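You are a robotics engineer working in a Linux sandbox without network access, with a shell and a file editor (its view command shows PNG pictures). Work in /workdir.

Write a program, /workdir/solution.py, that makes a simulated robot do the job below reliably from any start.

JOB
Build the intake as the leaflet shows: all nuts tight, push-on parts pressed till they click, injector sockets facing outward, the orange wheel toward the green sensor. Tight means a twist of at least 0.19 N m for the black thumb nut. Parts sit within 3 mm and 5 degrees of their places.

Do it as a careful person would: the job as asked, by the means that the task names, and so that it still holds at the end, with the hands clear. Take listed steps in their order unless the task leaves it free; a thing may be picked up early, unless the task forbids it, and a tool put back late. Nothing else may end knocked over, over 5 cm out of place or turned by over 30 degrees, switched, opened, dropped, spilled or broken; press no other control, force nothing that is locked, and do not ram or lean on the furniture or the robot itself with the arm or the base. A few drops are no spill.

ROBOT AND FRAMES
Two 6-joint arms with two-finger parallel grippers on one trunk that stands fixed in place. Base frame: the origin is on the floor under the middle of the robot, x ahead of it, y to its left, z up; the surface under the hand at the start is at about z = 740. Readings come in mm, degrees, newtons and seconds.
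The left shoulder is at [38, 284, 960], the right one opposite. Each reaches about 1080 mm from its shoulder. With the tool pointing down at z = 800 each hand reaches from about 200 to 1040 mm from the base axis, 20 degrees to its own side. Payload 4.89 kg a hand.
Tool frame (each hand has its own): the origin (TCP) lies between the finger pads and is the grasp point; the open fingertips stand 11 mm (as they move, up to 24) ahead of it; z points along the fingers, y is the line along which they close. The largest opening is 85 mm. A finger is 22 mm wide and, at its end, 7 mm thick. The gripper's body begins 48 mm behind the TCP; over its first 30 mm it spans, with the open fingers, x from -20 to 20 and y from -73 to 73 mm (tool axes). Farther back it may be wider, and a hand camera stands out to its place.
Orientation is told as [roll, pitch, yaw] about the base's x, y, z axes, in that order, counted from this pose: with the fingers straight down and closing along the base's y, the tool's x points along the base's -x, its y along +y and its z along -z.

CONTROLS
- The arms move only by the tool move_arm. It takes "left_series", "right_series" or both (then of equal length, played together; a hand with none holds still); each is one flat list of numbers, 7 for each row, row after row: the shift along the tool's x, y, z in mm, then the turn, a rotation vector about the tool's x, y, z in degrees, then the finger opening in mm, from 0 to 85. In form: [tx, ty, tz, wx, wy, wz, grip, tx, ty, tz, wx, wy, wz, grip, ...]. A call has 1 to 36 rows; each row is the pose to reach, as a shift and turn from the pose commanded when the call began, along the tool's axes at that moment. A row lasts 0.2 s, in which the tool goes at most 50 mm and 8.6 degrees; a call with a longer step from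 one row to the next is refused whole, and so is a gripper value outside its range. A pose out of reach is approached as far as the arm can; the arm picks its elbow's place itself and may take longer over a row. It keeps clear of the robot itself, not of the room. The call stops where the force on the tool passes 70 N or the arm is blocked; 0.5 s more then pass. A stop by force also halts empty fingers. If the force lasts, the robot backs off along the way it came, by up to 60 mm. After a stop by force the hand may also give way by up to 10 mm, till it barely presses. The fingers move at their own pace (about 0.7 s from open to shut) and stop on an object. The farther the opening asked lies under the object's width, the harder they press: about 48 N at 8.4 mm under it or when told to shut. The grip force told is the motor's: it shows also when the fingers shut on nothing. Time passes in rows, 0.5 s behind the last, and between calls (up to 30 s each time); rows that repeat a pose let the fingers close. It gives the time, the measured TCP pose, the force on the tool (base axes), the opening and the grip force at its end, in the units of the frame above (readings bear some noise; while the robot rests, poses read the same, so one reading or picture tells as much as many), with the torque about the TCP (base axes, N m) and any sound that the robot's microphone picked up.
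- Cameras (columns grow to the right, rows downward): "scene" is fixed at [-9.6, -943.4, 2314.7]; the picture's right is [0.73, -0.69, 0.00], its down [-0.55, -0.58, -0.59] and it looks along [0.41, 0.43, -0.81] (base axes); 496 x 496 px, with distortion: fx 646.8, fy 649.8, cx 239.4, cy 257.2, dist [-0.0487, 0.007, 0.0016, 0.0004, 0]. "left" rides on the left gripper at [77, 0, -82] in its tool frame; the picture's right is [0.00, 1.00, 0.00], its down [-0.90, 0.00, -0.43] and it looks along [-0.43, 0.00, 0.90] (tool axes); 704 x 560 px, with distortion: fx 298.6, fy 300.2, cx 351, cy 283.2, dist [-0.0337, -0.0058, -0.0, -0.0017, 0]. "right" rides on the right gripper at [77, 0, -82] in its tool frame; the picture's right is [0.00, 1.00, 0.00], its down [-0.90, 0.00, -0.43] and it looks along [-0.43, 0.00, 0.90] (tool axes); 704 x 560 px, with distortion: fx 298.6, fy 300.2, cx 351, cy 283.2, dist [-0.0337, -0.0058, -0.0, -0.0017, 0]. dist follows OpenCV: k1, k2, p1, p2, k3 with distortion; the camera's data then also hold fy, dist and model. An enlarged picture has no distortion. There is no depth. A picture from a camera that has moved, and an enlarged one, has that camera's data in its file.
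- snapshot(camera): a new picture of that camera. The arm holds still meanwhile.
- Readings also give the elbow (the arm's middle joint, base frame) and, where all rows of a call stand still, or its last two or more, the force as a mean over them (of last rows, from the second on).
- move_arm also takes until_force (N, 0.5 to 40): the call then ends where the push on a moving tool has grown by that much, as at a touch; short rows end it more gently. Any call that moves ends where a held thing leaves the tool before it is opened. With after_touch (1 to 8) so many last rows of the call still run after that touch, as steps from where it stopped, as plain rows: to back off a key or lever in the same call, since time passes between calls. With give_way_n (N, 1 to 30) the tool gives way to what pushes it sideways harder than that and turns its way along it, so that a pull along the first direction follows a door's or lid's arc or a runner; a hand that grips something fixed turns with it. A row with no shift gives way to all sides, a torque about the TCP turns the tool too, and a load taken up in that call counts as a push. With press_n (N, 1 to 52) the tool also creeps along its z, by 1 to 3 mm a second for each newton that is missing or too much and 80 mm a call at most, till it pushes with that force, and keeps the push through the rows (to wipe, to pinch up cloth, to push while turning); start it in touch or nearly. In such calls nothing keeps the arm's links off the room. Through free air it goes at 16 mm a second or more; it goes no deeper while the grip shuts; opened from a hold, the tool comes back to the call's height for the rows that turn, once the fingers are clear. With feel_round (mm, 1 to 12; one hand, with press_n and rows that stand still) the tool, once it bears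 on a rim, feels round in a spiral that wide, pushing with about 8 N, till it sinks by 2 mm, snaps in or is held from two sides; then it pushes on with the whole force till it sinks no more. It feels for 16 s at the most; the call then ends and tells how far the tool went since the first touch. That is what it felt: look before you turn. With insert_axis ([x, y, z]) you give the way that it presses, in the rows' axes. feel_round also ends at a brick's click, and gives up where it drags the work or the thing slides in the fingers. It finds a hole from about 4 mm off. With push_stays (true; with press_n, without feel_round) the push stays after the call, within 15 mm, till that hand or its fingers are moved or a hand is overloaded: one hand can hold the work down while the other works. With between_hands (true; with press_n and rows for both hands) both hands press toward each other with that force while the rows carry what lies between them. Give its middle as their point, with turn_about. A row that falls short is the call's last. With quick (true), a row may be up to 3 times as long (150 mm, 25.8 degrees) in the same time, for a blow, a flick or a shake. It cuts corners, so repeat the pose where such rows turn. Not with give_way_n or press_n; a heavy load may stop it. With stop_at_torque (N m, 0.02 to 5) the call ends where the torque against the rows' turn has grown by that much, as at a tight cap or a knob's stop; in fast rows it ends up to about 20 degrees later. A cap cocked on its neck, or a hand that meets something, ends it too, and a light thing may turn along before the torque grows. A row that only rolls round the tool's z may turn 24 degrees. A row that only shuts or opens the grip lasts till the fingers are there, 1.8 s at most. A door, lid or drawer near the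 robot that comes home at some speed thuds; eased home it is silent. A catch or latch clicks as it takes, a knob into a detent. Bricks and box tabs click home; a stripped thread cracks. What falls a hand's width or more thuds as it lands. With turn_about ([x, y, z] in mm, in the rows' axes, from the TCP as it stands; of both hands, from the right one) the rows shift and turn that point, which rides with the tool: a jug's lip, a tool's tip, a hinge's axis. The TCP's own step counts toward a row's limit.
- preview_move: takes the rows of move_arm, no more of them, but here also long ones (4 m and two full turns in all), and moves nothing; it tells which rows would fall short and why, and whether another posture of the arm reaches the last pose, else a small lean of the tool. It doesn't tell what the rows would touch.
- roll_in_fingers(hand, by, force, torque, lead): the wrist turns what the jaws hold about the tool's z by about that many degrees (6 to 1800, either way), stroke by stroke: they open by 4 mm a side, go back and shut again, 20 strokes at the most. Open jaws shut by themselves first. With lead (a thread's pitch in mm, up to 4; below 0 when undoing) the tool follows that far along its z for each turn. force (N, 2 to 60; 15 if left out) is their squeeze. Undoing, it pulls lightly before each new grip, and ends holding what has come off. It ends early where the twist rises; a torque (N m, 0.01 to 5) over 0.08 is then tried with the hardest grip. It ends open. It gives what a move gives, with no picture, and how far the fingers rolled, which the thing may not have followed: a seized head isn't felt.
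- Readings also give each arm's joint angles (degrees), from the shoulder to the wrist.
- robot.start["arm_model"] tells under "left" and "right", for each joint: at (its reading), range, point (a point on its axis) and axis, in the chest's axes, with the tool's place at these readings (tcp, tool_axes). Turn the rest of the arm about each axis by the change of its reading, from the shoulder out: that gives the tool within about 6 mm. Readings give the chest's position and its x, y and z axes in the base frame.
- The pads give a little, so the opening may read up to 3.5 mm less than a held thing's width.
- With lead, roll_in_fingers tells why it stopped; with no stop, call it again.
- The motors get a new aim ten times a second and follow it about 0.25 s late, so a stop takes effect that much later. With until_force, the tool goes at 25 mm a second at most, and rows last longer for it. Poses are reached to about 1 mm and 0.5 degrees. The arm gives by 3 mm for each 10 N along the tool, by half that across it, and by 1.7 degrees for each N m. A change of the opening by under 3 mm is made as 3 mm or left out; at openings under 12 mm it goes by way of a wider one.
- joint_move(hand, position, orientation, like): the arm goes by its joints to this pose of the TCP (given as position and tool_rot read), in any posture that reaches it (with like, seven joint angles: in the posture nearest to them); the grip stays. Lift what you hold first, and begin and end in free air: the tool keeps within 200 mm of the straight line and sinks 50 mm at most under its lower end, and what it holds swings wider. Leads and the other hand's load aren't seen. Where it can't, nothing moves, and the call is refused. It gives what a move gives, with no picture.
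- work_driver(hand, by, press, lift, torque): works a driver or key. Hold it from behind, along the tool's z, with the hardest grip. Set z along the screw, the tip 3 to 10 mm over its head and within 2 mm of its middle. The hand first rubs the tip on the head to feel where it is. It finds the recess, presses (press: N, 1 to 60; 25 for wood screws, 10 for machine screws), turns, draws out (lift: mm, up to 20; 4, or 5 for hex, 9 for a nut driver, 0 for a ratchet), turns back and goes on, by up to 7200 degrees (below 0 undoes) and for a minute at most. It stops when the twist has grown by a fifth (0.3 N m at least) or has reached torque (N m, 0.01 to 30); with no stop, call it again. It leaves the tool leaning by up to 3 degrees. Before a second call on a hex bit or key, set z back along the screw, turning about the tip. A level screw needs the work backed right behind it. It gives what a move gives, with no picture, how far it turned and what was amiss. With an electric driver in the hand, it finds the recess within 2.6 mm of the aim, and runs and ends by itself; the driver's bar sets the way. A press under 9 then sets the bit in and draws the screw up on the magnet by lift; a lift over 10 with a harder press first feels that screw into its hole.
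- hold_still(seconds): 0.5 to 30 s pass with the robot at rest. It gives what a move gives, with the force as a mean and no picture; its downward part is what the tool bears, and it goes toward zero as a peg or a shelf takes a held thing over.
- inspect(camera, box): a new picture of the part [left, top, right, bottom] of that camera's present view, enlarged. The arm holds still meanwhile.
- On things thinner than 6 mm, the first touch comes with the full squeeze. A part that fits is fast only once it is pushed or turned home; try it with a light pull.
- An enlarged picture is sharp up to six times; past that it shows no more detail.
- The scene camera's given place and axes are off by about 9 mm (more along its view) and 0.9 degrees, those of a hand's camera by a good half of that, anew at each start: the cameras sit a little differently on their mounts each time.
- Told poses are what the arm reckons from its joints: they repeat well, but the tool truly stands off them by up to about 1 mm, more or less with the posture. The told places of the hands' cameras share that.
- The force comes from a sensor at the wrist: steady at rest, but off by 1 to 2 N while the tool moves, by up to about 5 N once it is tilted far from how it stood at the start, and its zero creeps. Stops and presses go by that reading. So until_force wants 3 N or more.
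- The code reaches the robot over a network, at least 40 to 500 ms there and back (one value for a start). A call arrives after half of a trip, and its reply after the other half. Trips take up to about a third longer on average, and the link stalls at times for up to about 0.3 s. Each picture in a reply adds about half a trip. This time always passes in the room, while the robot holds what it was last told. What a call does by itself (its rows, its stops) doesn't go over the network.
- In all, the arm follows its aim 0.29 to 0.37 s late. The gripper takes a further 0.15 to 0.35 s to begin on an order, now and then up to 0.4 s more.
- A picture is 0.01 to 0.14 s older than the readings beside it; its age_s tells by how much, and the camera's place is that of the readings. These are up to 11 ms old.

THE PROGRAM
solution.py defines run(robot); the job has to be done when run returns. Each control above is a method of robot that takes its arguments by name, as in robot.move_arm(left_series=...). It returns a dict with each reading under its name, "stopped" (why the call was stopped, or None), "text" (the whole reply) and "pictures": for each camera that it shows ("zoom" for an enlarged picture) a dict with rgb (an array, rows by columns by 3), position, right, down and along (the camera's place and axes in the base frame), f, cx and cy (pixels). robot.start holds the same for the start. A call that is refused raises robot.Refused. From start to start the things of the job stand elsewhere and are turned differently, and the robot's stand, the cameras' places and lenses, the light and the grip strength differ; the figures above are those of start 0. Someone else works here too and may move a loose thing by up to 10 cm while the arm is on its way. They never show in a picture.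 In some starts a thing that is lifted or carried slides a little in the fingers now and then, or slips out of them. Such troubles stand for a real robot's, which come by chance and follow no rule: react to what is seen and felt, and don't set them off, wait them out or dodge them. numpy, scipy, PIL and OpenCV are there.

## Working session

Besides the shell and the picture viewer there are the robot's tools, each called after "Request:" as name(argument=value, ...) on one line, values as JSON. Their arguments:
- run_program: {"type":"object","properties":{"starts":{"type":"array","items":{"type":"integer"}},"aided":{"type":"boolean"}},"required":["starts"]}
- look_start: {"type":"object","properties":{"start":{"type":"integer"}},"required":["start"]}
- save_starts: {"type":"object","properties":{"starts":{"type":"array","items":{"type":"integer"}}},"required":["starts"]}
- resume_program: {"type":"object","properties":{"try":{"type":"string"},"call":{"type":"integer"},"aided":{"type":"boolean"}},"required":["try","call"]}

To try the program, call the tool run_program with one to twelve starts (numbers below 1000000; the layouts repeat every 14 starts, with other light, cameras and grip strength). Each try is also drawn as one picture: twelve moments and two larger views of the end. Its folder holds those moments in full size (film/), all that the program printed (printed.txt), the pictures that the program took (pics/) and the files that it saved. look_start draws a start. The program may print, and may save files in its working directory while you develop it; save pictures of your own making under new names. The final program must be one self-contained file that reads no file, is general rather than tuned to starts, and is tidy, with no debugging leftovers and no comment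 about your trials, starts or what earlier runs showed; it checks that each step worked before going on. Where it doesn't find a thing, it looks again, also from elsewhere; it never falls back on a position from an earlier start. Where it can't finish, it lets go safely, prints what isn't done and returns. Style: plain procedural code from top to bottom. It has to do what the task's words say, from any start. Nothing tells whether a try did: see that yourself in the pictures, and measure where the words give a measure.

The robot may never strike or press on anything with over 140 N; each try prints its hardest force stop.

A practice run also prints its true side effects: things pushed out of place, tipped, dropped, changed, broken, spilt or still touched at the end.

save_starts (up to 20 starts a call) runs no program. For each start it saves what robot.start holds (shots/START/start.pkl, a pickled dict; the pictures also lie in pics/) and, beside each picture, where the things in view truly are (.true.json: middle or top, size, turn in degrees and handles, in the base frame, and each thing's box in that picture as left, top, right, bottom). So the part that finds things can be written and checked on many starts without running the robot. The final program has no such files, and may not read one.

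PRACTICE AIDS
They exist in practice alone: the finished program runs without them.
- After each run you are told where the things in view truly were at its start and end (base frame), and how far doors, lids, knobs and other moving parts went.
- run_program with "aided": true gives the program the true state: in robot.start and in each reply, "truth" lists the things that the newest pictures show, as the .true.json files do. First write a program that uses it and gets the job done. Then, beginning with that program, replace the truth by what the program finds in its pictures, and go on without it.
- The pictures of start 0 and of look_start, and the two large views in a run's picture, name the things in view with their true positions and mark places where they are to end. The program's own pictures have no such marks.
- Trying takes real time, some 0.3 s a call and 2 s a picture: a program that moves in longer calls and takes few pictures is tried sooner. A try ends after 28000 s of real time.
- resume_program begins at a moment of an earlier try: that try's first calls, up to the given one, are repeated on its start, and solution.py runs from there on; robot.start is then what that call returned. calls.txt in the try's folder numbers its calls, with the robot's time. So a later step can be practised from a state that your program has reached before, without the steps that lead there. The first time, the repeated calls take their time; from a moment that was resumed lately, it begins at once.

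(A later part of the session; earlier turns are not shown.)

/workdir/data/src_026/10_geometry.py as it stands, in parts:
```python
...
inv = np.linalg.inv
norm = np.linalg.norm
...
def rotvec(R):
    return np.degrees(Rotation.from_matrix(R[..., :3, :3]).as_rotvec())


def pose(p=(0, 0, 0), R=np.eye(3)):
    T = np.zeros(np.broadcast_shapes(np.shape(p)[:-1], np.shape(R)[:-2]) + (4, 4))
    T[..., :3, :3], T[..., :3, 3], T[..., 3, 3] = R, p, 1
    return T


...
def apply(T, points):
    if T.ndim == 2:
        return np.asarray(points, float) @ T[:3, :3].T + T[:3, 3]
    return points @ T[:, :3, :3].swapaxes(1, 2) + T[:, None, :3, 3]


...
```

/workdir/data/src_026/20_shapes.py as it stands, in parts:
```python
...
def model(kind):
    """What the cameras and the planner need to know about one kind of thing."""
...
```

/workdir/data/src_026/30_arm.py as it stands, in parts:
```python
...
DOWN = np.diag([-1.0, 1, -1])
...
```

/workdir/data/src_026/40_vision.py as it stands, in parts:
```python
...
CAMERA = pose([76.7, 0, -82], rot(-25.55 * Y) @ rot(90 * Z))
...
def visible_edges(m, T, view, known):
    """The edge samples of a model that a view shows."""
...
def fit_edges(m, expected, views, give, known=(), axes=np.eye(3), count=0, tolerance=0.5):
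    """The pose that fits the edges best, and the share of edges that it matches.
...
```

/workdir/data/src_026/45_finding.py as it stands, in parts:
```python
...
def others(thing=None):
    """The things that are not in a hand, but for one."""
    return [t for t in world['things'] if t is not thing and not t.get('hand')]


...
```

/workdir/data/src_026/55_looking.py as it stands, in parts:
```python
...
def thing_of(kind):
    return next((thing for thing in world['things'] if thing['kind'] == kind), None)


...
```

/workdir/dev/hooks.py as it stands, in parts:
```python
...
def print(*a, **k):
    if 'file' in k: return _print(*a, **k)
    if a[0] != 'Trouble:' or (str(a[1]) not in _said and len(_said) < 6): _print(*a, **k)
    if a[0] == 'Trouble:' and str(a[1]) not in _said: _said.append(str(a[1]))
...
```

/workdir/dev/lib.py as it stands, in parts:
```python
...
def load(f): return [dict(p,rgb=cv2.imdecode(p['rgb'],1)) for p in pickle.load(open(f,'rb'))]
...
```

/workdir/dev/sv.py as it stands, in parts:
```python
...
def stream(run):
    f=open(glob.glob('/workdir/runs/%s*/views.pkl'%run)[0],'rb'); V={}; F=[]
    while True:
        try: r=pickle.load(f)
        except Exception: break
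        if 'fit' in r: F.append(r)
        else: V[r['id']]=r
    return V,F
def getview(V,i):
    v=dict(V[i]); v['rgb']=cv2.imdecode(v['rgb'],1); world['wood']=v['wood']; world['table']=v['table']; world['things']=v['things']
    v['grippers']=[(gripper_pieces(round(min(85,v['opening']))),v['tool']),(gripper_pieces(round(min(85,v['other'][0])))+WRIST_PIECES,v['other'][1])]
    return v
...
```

View /workdir/v/a.png

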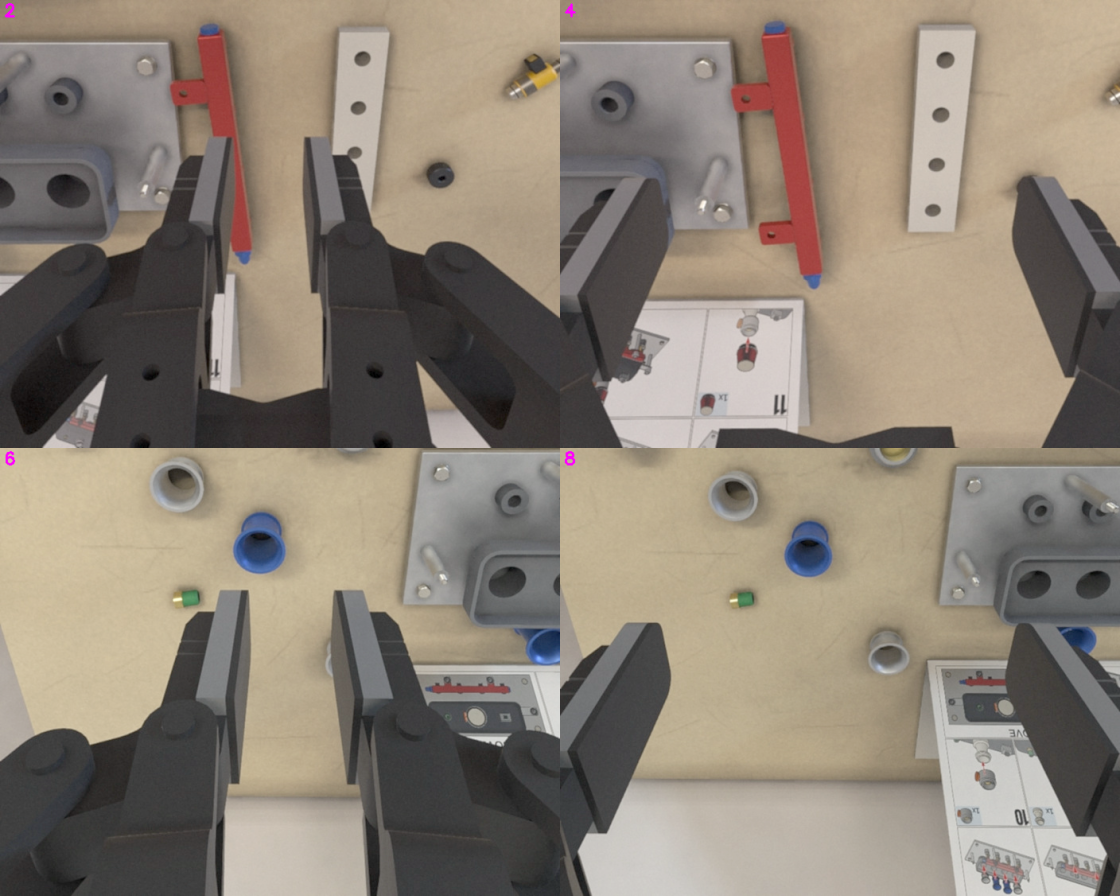

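```bash
cd /workdir && sed -n 1,34p src/40_vision.py; cat > dev/t_cam.py <<'P'
exec(open('/workdir/dev/sv.py').read().split("if __name__")[0])
run=sys.argv[1]; V,F=stream(run); B=pose([float(sys.argv[2]),float(sys.argv[3]),740])
n=0
for i,r in V.items():
    if r['step']>4 or r['held'] or r['f']>400 and 0: continue
    v=getview(V,i); base=thing_of('base')
    if not base: continue
    T0=pose(B[:3,3],base['pose'][:3,:3]); m=model('base')
    if len(visible_edges(m,T0,v,others(base)))<350: continue
    T,q=fit_edges(m,T0,[v],(3,3,4,.7,.7,.7),others(base),count=3000,tolerance=1)
    C=inv(v['camera'])@T0@inv(T)@v['camera']
    side='L' if v['other'][1][1,3]<0 else 'R'
    print(i,side,'f%.0f'%v['f'],'q%.2f'%q,'cam',v['camera'][:3,3].round(),'corr',C[:3,3].round(1),rotvec(C).round(2),'base shift',(apply(T,m['centre'])-apply(T0,m['centre'])).round(1),r['stack'][-1:]); n+=1
    if n>22: break
P
python dev/t_cam.py 026_start54 757.5 -70
```

```text
# ---------------------------------------------------------------- vision

CAMERA = pose([76.7, 0, -82], rot(-25.55 * Y) @ rot(90 * Z))

# Each shade as log(red / green), log(blue / green) and log(brightness), all against the table's wood.
SHADES = {
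    'wood': (0, 0, 0), 'shadow': (0.02, -0.03, -0.45), 'dark': (-0.07, 0.19, -1.15), 'slate': (-0.1, 0.22, -0.5),
    'steel': (-0.09, 0.19, -0.1), 'white': (-0.07, 0.16, 0.3), 'red': (0.95, 0.1, -0.3), 'maroon': (0.9, 0.2, -1),
    'blue': (-0.45, 0.72, -0.3), 'green': (-0.65, -0.3, -0.45), 'yellow': (0.13, -0.8, 0), 'orange': (0.5, -0.7, -0.25),
    'brass': (0.02, -0.36, -0.4), 'felt': (-0.36, -0.03, -0.2), 'chrome': (-0.1, 0.22, -0.5),
    'mirror': (-0.09, 0.19, -0.1),
}
SHADE_POINTS = np.array(list(SHADES.values()), np.float32) * np.float32([1, 1, 0.3])
UNSEEN = len(SHADES)
AGREEMENT = 2 * np.exp(-((SHADE_POINTS[:, None] - SHADE_POINTS) ** 2).sum(2) / 0.1) - 1
AGREEMENT[:, :2] = -1, -0.7
AGREEMENT[-2:, :2] = (-0.6, 0.4), (0, 0.3)
# After the shades come UNSEEN, and the shades once more for pixels that a known thing accounts for.
AGREEMENT = np.c_[AGREEMENT, np.zeros(UNSEEN), np.minimum(AGREEMENT, 0.2)]
BARE = np.r_[1, 1, np.full(UNSEEN - 2, -1), 0, np.ones(UNSEEN)]


def make_view(picture, hand):
    """A picture without distortion, with the poses of its camera and of the tool."""
    rgb, f, centre = picture['rgb'], picture['f'], np.array([picture['cx'], picture['cy']])
    if picture.get('dist') is not None:
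        given, wanted = (np.array([[f, 0, centre[0]], [0, fy, centre[1]], [0, 0, 1]]) for fy in (picture['fy'], f))
        rgb = cv2.undistort(rgb, given, np.array(picture['dist'], float), None, wanted)
    axes = Rotation.from_matrix(np.column_stack([picture[k] for k in ('right', 'down', 'along')])).as_matrix()
    tool = pose(picture['position'], axes) @ inv(CAMERA)
    return dict(rgb=rgb, f=f, centre=centre, camera=tool @ hand['mount'], tool=tool, grippers=[])


def project(view, points):
29 L f299 q0.52 cam [810.  55. 984.] corr [-1.   1.9 -1.8] [0.43 0.66 0.15] base shift [ 1.1  0.1 -3.7] ['survey']
32 R f299 q0.62 cam [814. -63. 969.] corr [ 0.6 -0.7 -0.3] [-0.2  -0.33  0.04] base shift [ 0.3 -0.3 -0.2] ['survey']
34 R f299 q0.60 cam [ 814. -204.  967.] corr [0.4 0.6 1. ] [ 0.37 -0.24  0.03] base shift [-0.  -0.2 -0.4] ['survey']
155 L f299 q0.33 cam [ 527.  159. 1027.] corr [ 6.  -1.3 -0. ] [ 0.55 -0.38 -1.26] base shift [-0.2 -1.5 -4.9] ['look_for']
239 L f299 q0.48 cam [655. 152. 989.] corr [ 0.7  0.6 -4.7] [ 0.15  0.4  -0.16] base shift [ 0.9 -1.9 -3.2] ['examine']
243 L f423 q0.55 cam [593.  17. 868.] corr [ 0.3  1.2 -4.3] [ 0.11  0.26 -0.02] base shift [ 2.3  1.4 -2.8] ['examine']
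245 L f299 q0.54 cam [797.  15. 916.] corr [-2.5  1.4 -3.8] [0.09 0.95 0.18] base shift [-2.4  1.8 -4.6] ['examine']
246 L f390 q0.60 cam [797.  15. 916.] corr [-2.6  1.4 -3.6] [0.12 0.9  0.22] base shift [-2.3  1.7 -4.5] ['examine']
252 R f299 q0.62 cam [ 814.   -7. 1014.] corr [2.2 0.  0.1] [-0.04 -0.53 -0.25] base shift [-0.   0.3 -1.1] ['look_for']
257 L f299 q0.48 cam [654. 153. 992.] corr [ 0.7  0.7 -4.3] [ 0.15  0.36 -0.18] base shift [ 0.6 -1.8 -3.1] ['examine']
261 L f425 q0.55 cam [593.  17. 869.] corr [ 0.3  1.4 -4.4] [ 0.13  0.26 -0.02] base shift [ 2.3  1.5 -3. ] ['examine']
264 L f386 q0.51 cam [840.  68. 929.] corr [-2.3  0.1 -4.1] [-0.21  0.71  0.11] base shift [-2.8  1.  -4.2] ['examine']
269 R f299 q0.61 cam [ 813.   -7. 1012.] corr [2.4 0.3 0.2] [ 0.01 -0.56 -0.27] base shift [-0.1  0.3 -1.1] ['look_for']
274 L f299 q0.49 cam [656. 155. 989.] corr [ 0.4  0.9 -4.7] [ 0.14  0.42 -0.15] base shift [ 0.5 -1.8 -3.3] ['examine']
277 L f299 q0.50 cam [593.  17. 867.] corr [ 0.4  1.4 -4.9] [0.17 0.31 0.04] base shift [ 2.8  1.7 -3. ] ['examine']
278 L f422 q0.54 cam [593.  17. 867.] corr [ 0.3  1.1 -4.5] [0.13 0.3  0.01] base shift [ 2.5  1.6 -2.7] ['examine']
280 L f299 q0.60 cam [749.  14. 928.] corr [-1.1  2.6 -4. ] [0.45 0.62 0.05] base shift [-1.5  1.5 -4.8] ['examine']
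281 L f401 q0.61 cam [749.  14. 929.] corr [-1.3  2.4 -4. ] [0.42 0.64 0.04] base shift [-1.6  1.6 -4.6] ['examine']
288 L f299 q0.43 cam [715. 140. 978.] corr [-2.4  0.9 -4.9] [0.01 0.99 0.08] base shift [ 0.   0.7 -3.1] ['examine']
289 L f371 q0.48 cam [715. 140. 978.] corr [-0.5  2.1 -3.5] [ 0.53  0.53 -0.11] base shift [ 0.3  0.7 -4.8] ['examine']
291 L f299 q0.39 cam [572.  71. 894.] corr [-0.6  1.4 -4.3] [ 0.09  0.49 -0.16] base shift [ 2.2  0.1 -3.1] ['examine']
292 L f430 q0.44 cam [572.  71. 894.] corr [-0.7  1.4 -3.7] [ 0.16  0.44 -0.19] base shift [ 1.8  0.2 -3. ] ['examine']
295 L f255 q0.47 cam [674. 155. 879.] corr [ 0.5  0.9 -4.9] [ 0.38  0.23 -0.18] base shift [ 0.9 -0.8 -4.2] ['pick_up']
```

Request:
save_starts(starts=[54])

```text
shots/54: start.pkl, pics/000_scene.true.json, pics/000_right.true.json, pics/000_left.true.json
```

```bash
cd /workdir && python - <<'P'
exec(open('/workdir/dev/lib.py').read())
for d in sorted(glob.glob('shots/*/start.pkl'),key=lambda s:int(s.split('/')[1])):
    s=pickle.load(open(d,'rb')); out=[]
    for n in ('left','right'):
        p=s['pictures'][n]; T=pose(s[n+'_position'],Rotation.from_euler('xyz',s[n+'_tool_rot'],degrees=True).as_matrix()@DOWN)
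        C=pose(p['position'],np.column_stack([p[k] for k in('right','down','along')])); D=inv(CAMERA)@inv(T)@C
        out.append('%s %s %s f%.1f fy%.1f c%.0f,%.0f k%.3f'%(n[0],D[:3,3].round(1),rotvec(D).round(2),p['f'],p['fy'],p['cx'],p['cy'],p['dist'][0]))
    print(d.split('/')[1],*out)
P
```

```text
0 l [-0.2 -0.   0.1] [-0.08  0.09 -0.02] f298.6 fy300.2 c351,283 k-0.034 r [0.3 0.1 0.2] [-0.03  0.04  0.01] f298.6 fy300.2 c351,283 k-0.034
1 l [0.  0.1 0.2] [ 0.06 -0.02 -0.05] f298.6 fy300.2 c351,283 k-0.034 r [ 0.2 -0.1 -0.2] [ 0.04 -0.01 -0.09] f298.6 fy300.2 c351,283 k-0.034
2 l [0.6 0.3 0.3] [ 0.12 -0.05  0.  ] f298.6 fy300.2 c351,283 k-0.034 r [ 0.1 -0.1 -0. ] [ 0.04 -0.01 -0.04] f298.6 fy300.2 c351,283 k-0.034
3 l [-0.3 -0.2  0. ] [-0.02  0.    0.01] f298.6 fy300.2 c351,283 k-0.034 r [ 0.1  0.1 -0.2] [ 0.02 -0.04 -0.02] f298.6 fy300.2 c351,283 k-0.034
4 l [0.1 0.1 0.6] [ 0.11 -0.05 -0.05] f298.6 fy300.2 c351,283 k-0.034 r [ 0.3 -0.2 -0.1] [ 0.17 -0.05 -0.06] f298.6 fy300.2 c351,283 k-0.034
5 l [ 0.1 -0.4  0. ] [0.08 0.02 0.  ] f298.6 fy300.2 c351,283 k-0.034 r [ 0.1 -0.2 -0.3] [ 0.04 -0.02  0.  ] f298.6 fy300.2 c351,283 k-0.034
6 l [ 0.1 -0.4  0. ] [ 0.07 -0.01  0.02] f298.6 fy300.2 c351,283 k-0.034 r [ 0.  -0.5 -0.3] [0.03 0.01 0.  ] f298.6 fy300.2 c351,283 k-0.034
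7 l [ 0.4 -0.4 -0.1] [0.08 0.05 0.11] f298.6 fy300.2 c351,283 k-0.034 r [-0.1 -0.3 -0.6] [0.12 0.1  0.03] f298.6 fy300.2 c351,283 k-0.034
8 l [ 0.  -0.6 -0.2] [ 0.09 -0.02 -0.08] f298.6 fy300.2 c351,283 k-0.034 r [-0.3 -0.3 -0.3] [ 0.13 -0.01 -0.01] f298.6 fy300.2 c351,283 k-0.034
9 l [-0.3 -0.2 -0.3] [ 0.04 -0.01 -0.01] f298.6 fy300.2 c351,283 k-0.034 r [-0.3  0.1 -0.2] [ 0.02 -0.07 -0.01] f298.6 fy300.2 c351,283 k-0.034
10 l [-0.3 -0.1  0.3] [0.1  0.03 0.09] f298.6 fy300.2 c351,283 k-0.034 r [0.  0.1 0.3] [0.14 0.01 0.08] f298.6 fy300.2 c351,283 k-0.034
11 l [-0.2 -0.3 -0.1] [ 0.02 -0.02  0.  ] f298.6 fy300.2 c351,283 k-0.034 r [-0.2  0.3  0. ] [ 0.    0.04 -0.01] f298.6 fy300.2 c351,283 k-0.034
12 l [ 0.4 -0.3  0.5] [ 0.08 -0.04  0.01] f298.6 fy300.2 c351,283 k-0.034 r [ 0.4 -0.1 -0.2] [ 0.09 -0.01  0.03] f298.6 fy300.2 c351,283 k-0.034
13 l [-0.2 -1.2 -0.1] [0.05 0.04 0.02] f298.6 fy300.2 c351,283 k-0.034 r [-0.2 -0.3 -0.1] [ 0.06 -0.01 -0.03] f298.6 fy300.2 c351,283 k-0.034
14 l [0.3 0.2 0.2] [0.13 0.01 0.01] f298.6 fy300.2 c351,283 k-0.034 r [ 0.5 -0.1 -0.2] [ 0.12  0.05 -0.05] f298.6 fy300.2 c351,283 k-0.034
15 l [ 0.1 -0.1  0.3] [-0.03  0.    0.08] f298.6 fy300.2 c351,283 k-0.034 r [ 0.3 -0.4 -0.1] [-0.06 -0.05  0.05] f298.6 fy300.2 c351,283 k-0.034
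27 l [-0.   0.   0.2] [ 0.03 -0.01 -0.04] f298.6 fy300.2 c351,283 k-0.034 r [-0.2 -0.1 -0. ] [ 0.01 -0.04  0.01] f298.6 fy300.2 c351,283 k-0.034
28 l [-0.2 -0.5 -0.1] [ 0.07 -0.01  0.09] f298.6 fy300.2 c351,283 k-0.034 r [-0.2  0.  -0.3] [ 0.11 -0.03  0.04] f298.6 fy300.2 c351,283 k-0.034
54 l [-0.2 -0.7  4.9] [ 0.03  0.   -0.01] f298.6 fy300.2 c351,283 k-0.034 r [-0.6 -0.1 -0.4] [ 0.06 -0.06 -0.07] f298.6 fy300.2 c351,283 k-0.034
```

```bash
cd /workdir && cat > dev/t_told.py <<'P'
exec(open('/workdir/dev/sv.py').read().split("if __name__")[0])
for run in sorted(glob.glob('runs/02[036]_start*')+glob.glob('runs/017_start*')):
    if not glob.glob(run+'/views.pkl'): continue
    V,F=stream(run[5:]); R={'left':[],'right':[]}
    for f in glob.glob(run+'/ck*.pkl'):
        c=pickle.load(open(f,'rb'))
        if c['n'] in V:
            v=V[c['n']]; h=min(c['hands'],key=lambda h:norm((h['tool']-v['tool'])[:3,3]))
            D=inv(h['tool']@CAMERA)@v['tool']@CAMERA; R[h['name']].append(np.r_[D[:3,3],rotvec(D)])
    print(run[5:],*['%s n%d %s sd %s'%(k[0],len(r),np.mean(r,0).round(2),np.std(r,0)[[2,3]].round(2)) for k,r in R.items() if r])
P
python dev/t_told.py | tr -s ' ' | cut -c1-200; python -c "
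import pickle;s=pickle.load(open('/workdir/shots/54/start.pkl','rb'));print([k for k in s]);print({k:v for k,v in s['pictures']['left'].items() if k!='rgb'});print(s['text'][:1500])"
```

```text
017_start15 l n4 [-0. -0.4 0.07 0.03 0.02 0.04] sd [0.17 0.08] r n15 [ 0.2 -0.28 -0.05 -0.03 -0.02 0.01] sd [0.13 0.03]
017_start16 l n1 [-0.52 -0.02 0.01 0.16 0.06 0.08] sd [0. 0.] r n17 [ 0.29 -0.1 -0.08 0.05 -0.06 -0. ] sd [0.19 0.06]
017_start21 l n5 [-0.02 -0.42 0.07 0.09 -0.03 0.08] sd [0.14 0.06] r n14 [ 0.18 -0.34 -0.3 0.07 -0.01 0.08] sd [0.19 0.03]
017_start22 l n3 [-0.23 -0. 0.12 0.06 0. 0.04] sd [0.13 0.03] r n16 [-0.22 -0.05 -0.11 0.04 -0.04 0.04] sd [0.16 0.03]
017_start24 l n6 [-0.2 -0.03 0.22 0.08 0. 0.05] sd [0.09 0.04] r n13 [-0.32 -0.03 -0.01 0.05 -0.01 0.07] sd [0.15 0.04]
017_start25 l n6 [ 0.02 -0.19 0.15 0.06 0.01 -0.09] sd [0.15 0.04] r n12 [-0.16 0.11 -0.01 0.11 0.05 -0.07] sd [0.16 0.03]
017_start26 l n4 [ 0.4 -0.34 0.18 0.06 -0.01 -0.01] sd [0.19 0.02] r n15 [ 0.13 0.04 -0.03 0.07 0.03 0. ] sd [0.15 0.03]
017_start27 l n3 [-0.1 -0.08 0.24 -0.02 -0. -0.01] sd [0.1 0.02] r n16 [-0.06 -0.13 0.06 0.02 -0.05 -0.01] sd [0.13 0.06]
017_start28 l n2 [-0.12 -0.07 0.1 0.06 -0.04 -0.01] sd [0.22 0.03] r n17 [-0.31 -0.15 -0.18 0.1 -0.02 0.03] sd [0.21 0.04]
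017_start37 l n7 [ 0.23 -0.44 0.11 0.06 0.03 0.03] sd [0.24 0.04] r n12 [ 0.22 -0.24 0.01 0.03 0. 0.02] sd [0.11 0.04]
020_start29 l n3 [-0.04 -0.56 0.02 0.04 0. -0.01] sd [0.18 0.04] r n16 [ 0.07 -0.34 -0.03 0.06 -0.02 -0.03] sd [0.17 0.03]
020_start30 l n1 [ 0.27 -0.61 0.13 -0.04 0.09 0.03] sd [0. 0.] r n18 [-0.24 -0.04 -0.01 0.14 0.04 -0.02] sd [0.13 0.04]
020_start31 r n2 [ 0.29 -0.08 -0.16 0.04 -0.05 -0.03] sd [0.24 0.02]
020_start35 l n5 [-0.14 -0.34 2.47 0.07 -0.01 -0.03] sd [0.41 0.02] r n14 [ 0.16 -1.18 -0.02 0.11 0. -0.03] sd [0.16 0.04]
020_start39 r n2 [0.28 0.05 0. 0.18 0.03 0.01] sd [0.09 0.02]
020_start41 l n3 [-0.32 -0.47 -0.05 0.02 0.05 -0.02] sd [0.16 0.05] r n16 [-0.19 -0.35 -0.31 0.01 -0.01 -0.04] sd [0.17 0.05]
023_start42 l n2 [ 0.32 -0.21 -0.06 0.03 -0.01 0.01] sd [0.1 0. ] r n17 [ 0.18 -0.06 -0.13 0.08 -0.04 0.02] sd [0.19 0.04]
023_start43 l n1 [ 0.24 -0.79 -0.13 0.12 -0.03 0.05] sd [0. 0.] r n18 [ 0.38 -0.13 -0.25 0.09 0.04 0.07] sd [0.19 0.06]
023_start44 l n1 [ 0.36 -0.5 -0.37 0.04 0.06 0.03] sd [0. 0.] r n18 [-0.3 -0.29 -0.19 0.09 0.02 0.01] sd [0.16 0.04]
023_start46 l n4 [ 0.03 -0.15 0.33 0.07 -0.05 0.11] sd [0.14 0.04] r n15 [-0.23 -0.1 -0.07 0.09 -0.02 0.14] sd [0.17 0.03]
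023_start48 r n13 [-0.12 0.07 -0.05 0.03 -0.01 0.01] sd [0.13 0.04]
023_start49 l n4 [ 0.11 -0.41 0.12 0.08 0.01 -0.01] sd [0.05 0.02] r n15 [ 0.28 -0.22 -0.25 0.04 0. -0.05] sd [0.18 0.03]
023_start50 l n3 [-0.19 0.07 0.14 0.02 0.08 -0.09] sd [0.12 0.01] r n16 [-0.23 -0.13 -0.24 0.06 -0.03 -0.12] sd [0.19 0.05]
023_start51 l n7 [-0.15 -0.07 0.22 0.02 0. -0.04] sd [0.08 0.03] r n12 [-0.29 0.04 -0.08 0.03 -0.02 -0.03] sd [0.11 0.04]
023_start52 l n5 [ 0.02 -0.49 -0.01 0.06 -0.09 -0.01] sd [0.15 0.06] r n14 [-0.04 -0.43 -0.32 0.15 -0.07 0.02] sd [0.1 0.07]
023_start53 l n4 [-0.15 -0.36 0.03 0.08 -0.01 -0.03] sd [0.29 0.03] r n6 [-0.18 -0.41 -0.31 0.11 -0.01 -0.01] sd [0.17 0.02]
026_start54 l n5 [ 0.07 -0.15 4.59 0.02 -0.01 0.01] sd [0.2 0.05] r n14 [-0.3 -0.27 -0.27 0.04 -0.08 -0.02] sd [0.2 0.03]
026_start55 l n3 [ 0.07 -0.52 0.12 0.05 -0. 0.05] sd [0.23 0.01] r n16 [ 0.1 -0.3 -0.07 0.05 -0.01 -0. ] sd [0.2 0.03]
026_start56 l n2 [-0.08 -0.59 -0.08 0.1 0.03 -0.02] sd [0.05 0.03] r n17 [ 0.24 -0.61 -0.27 0.03 -0. 0. ] sd [0.17 0.02]
026_start57 l n1 [-0.19 -0.14 0.23 0.12 0.04 0.05] sd [0. 0.] r n18 [-0.19 -0.09 -0.14 0.06 -0.01 0.07] sd [0.19 0.04]
026_start58 r n13 [-0.14 -1.27 0.05 -0.01 -0.03 -0. ] sd [0.19 0.03]
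026_start59 l n2 [ 0.13 -0.18 -0.11 0.17 -0. 0.05] sd [0.18 0.03] r n17 [ 0.26 -0.18 -0.04 0.06 0.04 0.07] sd [0.18 0.05]
026_start60 l n5 [ 0.01 -0.16 0.15 0.06 -0.01 0.01] sd [0.14 0.04] r n12 [-0.11 -0.08 0.09 0.1 -0.01 -0.01] sd [0.14 0.03]
026_start61 l n11 [ 0.08 -0.31 0.06 0.08 0. -0.01] sd [0.16 0.03] r n8 [ 0.18 -0.4 2.78 0.05 -0. -0.02] sd [0.14 0.02]
026_start62 l n2 [ 0.07 -0.4 0.29 0.1 0.05 0.05] sd [0.17 0.03] r n17 [ 0.17 -0.12 0.08 0.04 0.05 0.01] sd [0.16 0.05]
026_start63 l n4 [-0.06 -0.49 0.04 0.11 -0.06 0.01] sd [0.22 0.04] r n15 [ 0.14 -0.45 -0.16 0.07 0.01 0.02] sd [0.17 0.04]
['stopped', 'text', 'clock', 'left_position', 'left_tool_rot', 'left_contact_force', 'left_moment', 'left_gripper_width', 'left_grip_force', 'left_joint angles', 'left_elbow', 'right_position', 'right_tool_rot', 'right_contact_force', 'right_moment', 'right_gripper_width', 'right_grip_force', 'right_joint angles', 'right_elbow', 'chest position', 'chest axes', 'pictures', 'arm_model']
{'position': array([ 505.2,  199.7, 1103. ]), 'right': array([-1.0e-04,  1.0e+00, -1.7e-03]), 'down': array([9.025e-01, 9.000e-04, 4.308e-01]), 'along': array([ 0.4308, -0.0015, -0.9025]), 'f': 298.6, 'cx': 351.0, 'cy': 283.2, 'fy': 300.2, 'dist': array([-0.0337, -0.0058, -0.    , -0.0017,  0.    ]), 'model': 'radial', 'age_s': 0.022}
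clock: 0.0
left_position: [580.4, 199.8, 1025.7]
left_tool_rot: [-0.1, 0.0, 0.0]
left_contact_force: [0.0, 0.0, 0.0]
left_moment: [0.0, 0.0, 0.0]
left_gripper_width: 85.3
left_grip_force: 0.0
left_joint angles: [9.2, 9.9, 0.0, 96.6, 106.5, 89.9, 9.2]
left_elbow: [130.8, 401.1, 1379.0]
right_position: [577.9, -385.2, 1118.9]
right_tool_rot: [-0.1, 0.0, 0.0]
right_contact_force: [0.0, 0.0, 0.0]
right_moment: [0.0, 0.0, 0.0]
right_gripper_width: 85.3
right_grip_force: 0.0
right_joint angles: [-11.0, 1.4, 0.0, 92.1, 93.5, 90.1, -11.1]
right_elbow: [70.9, -415.1, 1385.1]
chest position: [-0.0, 0.1, 959.9]
chest axes: [[1.0, 0.0, 0.0], [0.0, 1.0, 0.0], [0.0, 0.0, 1.0]]
```

```bash
cd /workdir; ls; wc -l src/*.py; cat build.sh; cat src/00_header.py src/10_geometry.py
```

```text
build.sh
data
dev
mont.py
pics
runs
shots
solution.py
src
start0
v
   17 src/00_header.py
  182 src/10_geometry.py
  151 src/20_shapes.py
  164 src/30_arm.py
  296 src/40_vision.py
  163 src/45_finding.py
  359 src/50_planning.py
  234 src/55_looking.py
  295 src/60_handling.py
  107 src/70_job.py
 1968 total
#!/bin/bash
# usage: build.sh final | build.sh [stop_after_step] [run_folder step]
cd /workdir
python - "$@" <<'P'
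import sys,glob,pickle,os
s='\n\n'.join(open(f).read() for f in sorted(glob.glob('src/*.py'))); a=sys.argv[1:]
if a[:1]!=['final']:
    res=(a[1],int(a[2])) if len(a)>2 else None
    s+='\n_STOP=%s; _RESUME=%r\n'%(a[0] if a else 99,res)+open('dev/hooks.py').read()+(open(os.environ['X']).read() if os.environ.get('X') else '')
    if res: print('resume at call',pickle.load(open('runs/%s/ck%d.pkl'%res,'rb'))['n'])
open('solution.py','w').write(s); compile(s,'s','exec'); print(s.count('\n'),'lines')
P
"""Build the intake as its leaflet shows.

The hand cameras find each part by its colours and measure it by its edges. A planner chooses the
hand and the hold, if need be by way of the other hand or the table. Each part is lined up with its
seat by sight, pressed or screwed home by force, and looked at again once it is let go.
Lengths are in mm and angles in degrees; a pose is a 4 x 4 matrix.
"""
import contextlib
import functools
import itertools

import cv2
import numpy as np
from scipy.spatial.transform import Rotation

TABLE = 740.0

# ---------------------------------------------------------------- geometry

X, Y, Z = np.eye(3)
inv = np.linalg.inv
norm = np.linalg.norm


def unit(v):
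    v = np.asarray(v, float)
    return v / np.maximum(norm(v, axis=-1, keepdims=True), 1e-9)


def rot(degrees):
    """The rotation matrices of one or more rotation vectors."""
    return Rotation.from_rotvec(np.radians(degrees)).as_matrix()


def rotvec(R):
    return np.degrees(Rotation.from_matrix(R[..., :3, :3]).as_rotvec())


def pose(p=(0, 0, 0), R=np.eye(3)):
    T = np.zeros(np.broadcast_shapes(np.shape(p)[:-1], np.shape(R)[:-2]) + (4, 4))
    T[..., :3, :3], T[..., :3, 3], T[..., 3, 3] = R, p, 1
    return T


def turn(degrees):
    return pose(R=rot(degrees))


def spins(step):
    return turn(np.arange(0, 360, step)[:, None] * Z)


def shifted(T, by):
    return pose(T[..., :3, 3] + by, T[..., :3, :3])


def pairs(A, B):
    """The product of each pose of A with each pose of B."""
    return (A.reshape(-1, 1, 4, 4) @ B.reshape(1, -1, 4, 4)).reshape(-1, 4, 4)


def apply(T, points):
    if T.ndim == 2:
        return np.asarray(points, float) @ T[:3, :3].T + T[:3, 3]
    return points @ T[:, :3, :3].swapaxes(1, 2) + T[:, None, :3, 3]


def angle(a, b):
    return np.degrees(np.arccos(np.clip((unit(a) * unit(b)).sum(-1), -1, 1)))


def heading(v):
    return np.degrees(np.arctan2(v[1], v[0]))


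def aligning(a, b):
    """The smallest rotation that takes direction a to direction b."""
    return rot(unit(np.cross(a, b)) * angle(a, b))


def outline(half_x, half_y, corner=0):
    """Corners of a rounded rectangle, a circle if all three measures are equal."""
    if corner == 0:
        return np.array([[1, 1], [-1, 1], [-1, -1], [1, -1]]) * [half_x, half_y]
    if half_x == half_y == corner:
        a = np.radians(np.arange(0, 360, 10))
        return corner * np.c_[np.cos(a), np.sin(a)]
    a = np.radians(np.arange(4)[:, None] * 90 + np.linspace(0, 90, 7)).ravel()
    centres = np.repeat(outline(half_x - corner, half_y - corner), 7, axis=0)
    return centres + corner * np.c_[np.cos(a), np.sin(a)]


def solid(colour, low, high, z0, z1, at=np.eye(4)):
    """A convex piece between two outlines at the heights z0 and z1 of the frame `at`."""
    a, b = apply(at, np.c_[low, np.full(len(low), z0)]), apply(at, np.c_[high, np.full(len(high), z1)])
    normals = np.vstack([unit(np.cross(np.roll(a, -1, 0) - a, b - a)), -at[:3, 2], at[:3, 2]])
    offsets = (normals * np.vstack([a, a[0], b[0]])).sum(1)
    centre = (a + b).mean(0) / 2
    return dict(colour=colour, rings=(a, b), normals=normals, offsets=offsets, centre=centre,
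                radius=norm(np.vstack([a, b]) - centre, axis=1).max())


def block(colour, xs, ys, zs, corner=0, taper=0):
    half = np.array([xs[1] - xs[0], ys[1] - ys[0]]) / 2
    at = pose([np.mean(xs), np.mean(ys), 0])
    return [solid(colour, outline(*half, corner), outline(*(half - taper), corner), *zs, at)]


def bar(colour, start, end, half_x, half_y):
    section, way = outline(half_x, half_y), np.subtract(end, start)
    return [solid(colour, section, section, -half_y, norm(way) + half_y, pose(start, aligning(Z, way)))]


def lathe(colour, profile, at=(0, 0, 0), axis=Z):
    """The pieces of a turned shape, from its (height, radius) profile."""
    frame = pose(at, aligning(Z, axis))
    return [solid(colour, outline(r0, r0, r0), outline(r1, r1, r1), z0, z1, frame)
            for (z0, r0), (z1, r1) in zip(profile, profile[1:]) if z1 > z0]


def disc(colour, radius, at, facing=1):
    """A patch of colour on a face that looks up (1) or down (-1)."""
    return [dict(colour=colour, at=np.array(at, float), size=radius, normal=Z * facing)]


def ring(colour, radius, at, facing=1):
    """A disc with a sharp rim, such as a hole."""
    return [dict(disc(colour, radius, at, facing)[0], hole=np.c_[outline(radius, radius, radius), np.zeros(36)] + at)]


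def edge_samples(pieces, step):
    """Points on all edges: place, direction and the normals of the two faces that meet there."""
    rows = []
    for piece in pieces:
        if 'hole' in piece:
            a = piece['hole'][::1 if piece['size'] > 3 * step else 2]
            n = np.tile(piece['normal'], (len(a), 1))
            rows.append(np.stack([a, unit(np.roll(a, -1, 0) - np.roll(a, 1, 0)), n, n], 1))
        if 'rings' not in piece:
            continue
        (a, b), n = piece['rings'], piece['normals']
        sides = n[:-2]
        for start, end, n1, n2 in ((a, np.roll(a, -1, 0), sides, sides * 0 + n[-2]),
                                   (b, np.roll(b, -1, 0), sides, sides * 0 + n[-1]),
                                   (a, b, sides, np.roll(sides, 1, 0))):
            steps = norm(end - start, axis=1) / step
            marks = np.cumsum(steps) if end is not b else np.cumsum(np.ceil(steps))
            s = np.arange(0.5, marks[-1])
            i = np.searchsorted(marks, s)
            t = (marks[i] - s) / np.diff(marks, prepend=0)[i]
            rows.append(np.stack([end[i] + (start - end)[i] * t[:, None], unit(end - start)[i], n1[i], n2[i]], 1))
    return np.concatenate(rows)


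def depth_in(pieces, points):
    """How far each point lies inside the pieces; below zero outside."""
    return np.max([(p['offsets'] - points @ p['normals'].T).min(1) for p in pieces], axis=0)


def surface_samples(pieces, step):
    """Points spread over the outer surface, with their normals and colours."""
    solids = [p for p in pieces if 'rings' in p]
    random = np.random.default_rng(0)
    points, normals, colours = [], [], []
    for piece in solids:
        a, b = piece['rings']
        a2, b2, count = np.roll(a, -1, 0), np.roll(b, -1, 0), len(a)
        triangles = np.concatenate([np.stack(t, 1) for t in (
            (a, a2, b), (a2, b2, b), (a, a2, a * 0 + a.mean(0)), (b, b2, b * 0 + b.mean(0)))])
        faces = np.r_[np.arange(count), np.arange(count), [count] * count, [count + 1] * count]
        area = np.cumsum(norm(np.cross(*(triangles[:, 1:] - triangles[:, :1]).swapaxes(0, 1)), axis=1)) / 2
        i = np.searchsorted(area, np.arange(0.5 * step ** 2, area[-1], step ** 2))
        points.append((random.dirichlet([1, 1, 1], len(i))[:, :, None] * triangles[i]).sum(1))
        normals.append(piece['normals'][faces[i]])
        colours += [piece['colour']] * len(i)
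    points, normals, colours = np.vstack(points), np.vstack(normals), np.array(colours, dtype=object)
    for piece in pieces:
        if 'rings' not in piece:
            offset = points - piece['at']
            colours[(abs(offset[:, 2]) < 0.1) & (norm(offset, axis=1) < piece['size'])] = piece['colour']
    outer = depth_in(solids, points + 0.2 * normals) < 0
    return points[outer], normals[outer], colours[outer]


def hidden(solids, points, eye):
    """Which of the points the solids hide from the eye."""
    result = np.zeros(len(points), bool)
    rays = eye - points
    directions = unit(rays)
    for piece in solids:
        offset = piece['centre'] - points
        along = np.maximum((offset * directions).sum(1), 0)
        i = np.flatnonzero(~result & ((offset ** 2).sum(1) - along ** 2 < piece['radius'] ** 2))
        if len(i):
            room = piece['offsets'] - 0.15 - points[i] @ piece['normals'].T
            rate = rays[i] @ piece['normals'].T + 1e-9
            t = room / rate
            result[i] = np.where(rate < 0, t, 0).max(1).clip(0) < np.where(rate > 0, t, 1).min(1).clip(None, 1)
    return result
```

```bash
cd /workdir; cat src/30_arm.py
```

```text
# ---------------------------------------------------------------- the arms

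world = {}
DOWN = np.diag([-1.0, 1, -1])
JOINT_LOW, JOINT_HIGH = np.array([[-160, -90, 8, -58, 15, -170], [160, 105, 156, 265, 165, 170]])
BALL_RADII = np.array([65, 65, 60, 50, 50, 55, 55, 55, 55, 35, 70, 45])


class Trouble(Exception):
    """A step did not work."""


def dot(a, b):
    return (a * b).sum(-1)


def swung(ahead, pitch):
    return ahead * np.sin(pitch)[..., None] + Z * np.cos(pitch)[..., None]


def joints_for(hand, T):
    """The joint angles for tool poses; the elbow reads zero where a pose is out of reach."""
    side, x, z = hand['side'], T[..., :3, 0], T[..., :3, 2]
    wrist = T[..., :3, 3] - 242 * z - hand['shoulder']
    pan = np.arctan2(wrist[..., 1], wrist[..., 0]) + side * np.arcsin(134 / norm(wrist[..., :2], axis=-1).clip(134))
    ahead = np.stack([np.cos(pan), np.sin(pan), 0 * pan], -1)
    across = np.cross(Z, ahead)
    link = unit(np.cross(z, across))
    out, up = dot(wrist - 100 * link, ahead), (wrist - 100 * link)[..., 2]
    elbow = np.arccos(np.clip((out ** 2 + up ** 2 - 425 ** 2 - 392 ** 2) / (2 * 425 * 392), -1, 1))
    lift = np.arctan2(out, up) - np.arctan2(392 * np.sin(elbow), 425 + 392 * np.cos(elbow))
    return np.degrees(np.stack([-side * pan, lift, elbow, lift + elbow + np.arctan2(link[..., 2], dot(link, ahead)),
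                                np.arccos(np.clip(-side * dot(z, across), -1, 1)),
                                np.arctan2(side * dot(x, np.cross(z, link)), -dot(x, link))], -1))


def arm_at(hand, joints):
    """The tool poses for joint angles, and the centres of the balls that stand for the arm."""
    side, (pan, lift, elbow, bend, swing, roll) = hand['side'], np.radians(np.moveaxis(joints, -1, 0))
    ahead = np.stack([np.cos(pan), -side * np.sin(pan), 0 * pan], -1)
    inward = -side * np.cross(Z, ahead)
    knee = hand['shoulder'] + 425 * swung(ahead, lift)
    forearm, link = 392 * swung(ahead, lift + elbow), swung(ahead, lift + elbow - bend + np.pi / 2)
    wrist = knee + forearm + 134 * inward + 100 * link
    z = side * np.cross(link, inward) * np.sin(swing)[..., None] + inward * np.cos(swing)[..., None]
    x = side * np.cross(z, link) * np.sin(roll)[..., None] - link * np.cos(roll)[..., None]
    balls = [(hand['shoulder'] + knee) / 2 + 138 * inward, knee + 138 * inward, knee, knee + 0.4 * forearm,
             knee + 0.7 * forearm, knee + forearm, wrist - 100 * link, wrist, wrist + 100 * z,
             wrist + 148 * z + 83 * x, wrist + 180 * z, wrist + 235 * z]
    return pose(wrist + 242 * z, np.stack([x, np.cross(z, x), z], -1)), np.stack(balls, -2)


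def in_range(joints, slack=0):
    return ((joints > JOINT_LOW - slack) & (joints < JOINT_HIGH + slack)).all(-1)


def arm_balls(hand, T):
    return arm_at(hand, joints_for(hand, T))[1]


def arm_gap(a, b, count=len(BALL_RADII)):
    """The least distance between two arms, by their first `count` balls."""
    gaps = norm(a[..., :, None, :] - b[..., None, :, :], axis=-1) - BALL_RADII[:, None] - BALL_RADII
    gaps[..., count:, count:] = np.inf
    return gaps.min((-1, -2))


def shoulder_gap(hand, balls):
    """The least distance between an arm and the housing of the other shoulder."""
    return (norm(balls - [50, -350 * hand['side'], 960], axis=-1) - BALL_RADII).min(-1) - 175


def other(hand):
    return next(h for h in world['hands'] if h is not hand)


def take_readings(reply):
    world['clicks'] += 'snap' in (reply.get('heard') or '')
    for hand in world['hands']:
        name = hand['name']
        axes = Rotation.from_euler('xyz', reply[name + '_tool_rot'], degrees=True).as_matrix() @ DOWN
        hand.update(tool=pose(reply[name + '_position'], axes), opening=reply[name + '_gripper_width'],
                    squeeze=reply[name + '_grip_force'], force=np.array(reply.get(name + '_mean force') or reply[name + '_contact_force']))
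    return reply


def has_lost(hand):
    return hand['held'] is not None and (hand['opening'] < hand['width'] - 8 or hand['squeeze'] < 5)


def between(A, B, shares):
    shares = np.asarray(shares)[..., None]
    return pose(A[:3, 3] + shares * (B - A)[:3, 3], A[:3, :3] @ rot(shares * rotvec(inv(A) @ B)))


def line(A, B, step=30):
    """Rows along the straight way from one pose to another."""
    count = int(max(norm((B - A)[:3, 3]) / step, norm(rotvec(inv(A) @ B)) / 7)) + 1
    return between(A, B, np.arange(1, count + 1) / count)


def joint_way(hand, A, B, step):
    """Rows along which all joints turn evenly from one pose to another."""
    poses = arm_at(hand, np.linspace(joints_for(hand, A), joints_for(hand, B), 400))[0]
    steps = inv(poses[:-1]) @ poses[1:]
    rows = np.cumsum(np.maximum(norm(steps[:, :3, 3], axis=1) / step, norm(rotvec(steps), axis=1) / 7))
    return np.concatenate([poses[np.searchsorted(rows, np.arange(1, rows[-1]))], [B]])


def send(hand, poses, **options):
    """Play poses as rows. Gives the reason if the robot stopped on the way."""
    for start in range(0, len(poses), 24):
        batch = np.array(poses[start:start + 24])
        steps = inv(hand['aim']) @ batch
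        rows = np.c_[steps[:, :3, 3], rotvec(steps), np.full(len(steps), hand['grip'])]
        reply = take_readings(world['robot'].move_arm(**{hand['name'] + '_series': rows.ravel().tolist()}, **options))
        hand['aim'] = hand['tool'] if reply['stopped'] else batch[-1]
        if has_lost(hand):
            raise Trouble(f'the {hand["held"]["kind"]} slipped out')
        if reply['stopped']:
            return reply['stopped']
    return None


def glide(hand, poses):
    """Move through free air, and bring the reckoned aim in line with the readings."""
    length = norm((poses[-1] - hand['aim'])[:3, 3]) + 3 * norm(rotvec(inv(hand['aim']) @ poses[-1]))
    stopped = send(hand, [*poses, poses[-1]])
    miss = norm((hand['tool'] - poses[-1])[:3, 3])
    hand['aim'] = between(hand['aim'], hand['tool'], min(1, 0.35 + length / 200 + (miss > 3)))
    if miss > 15 and not stopped:
        hand['unreached'].append(poses[-1])
    if miss > 15 or stopped:
        raise Trouble(f'the {hand["name"]} arm did not get through: {stopped}')


def move_straight(hand, T, step=20):
    try:
        glide(hand, line(hand['aim'], T, step))
    except Trouble as trouble:
        if 'left the tool' not in str(trouble):
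            raise
        glide(hand, line(hand['aim'], T, step))


def feel_to(hand, T, force):
    """Move slowly towards a pose. Tells whether the hand touched something on the way."""
    return send(hand, line(hand['aim'], T, 4), until_force=force) is not None


def feel_down(hand, T, force):
    """Move slowly towards a pose till a touch holds the hand up. Gives the way that is left."""
    left = np.inf
    while feel_to(hand, T, force):
        before, left = left, norm((hand['tool'] - T)[:3, 3])
        if left < 2 or left > before - 1.5:
            return left
    return 0


def set_grip(hand, opening):
    if abs(opening - hand['grip']) > 0.5:
        hand['grip'] = float(np.clip(opening, 0, 85))
        send(hand, [hand['aim']] * 5)
```

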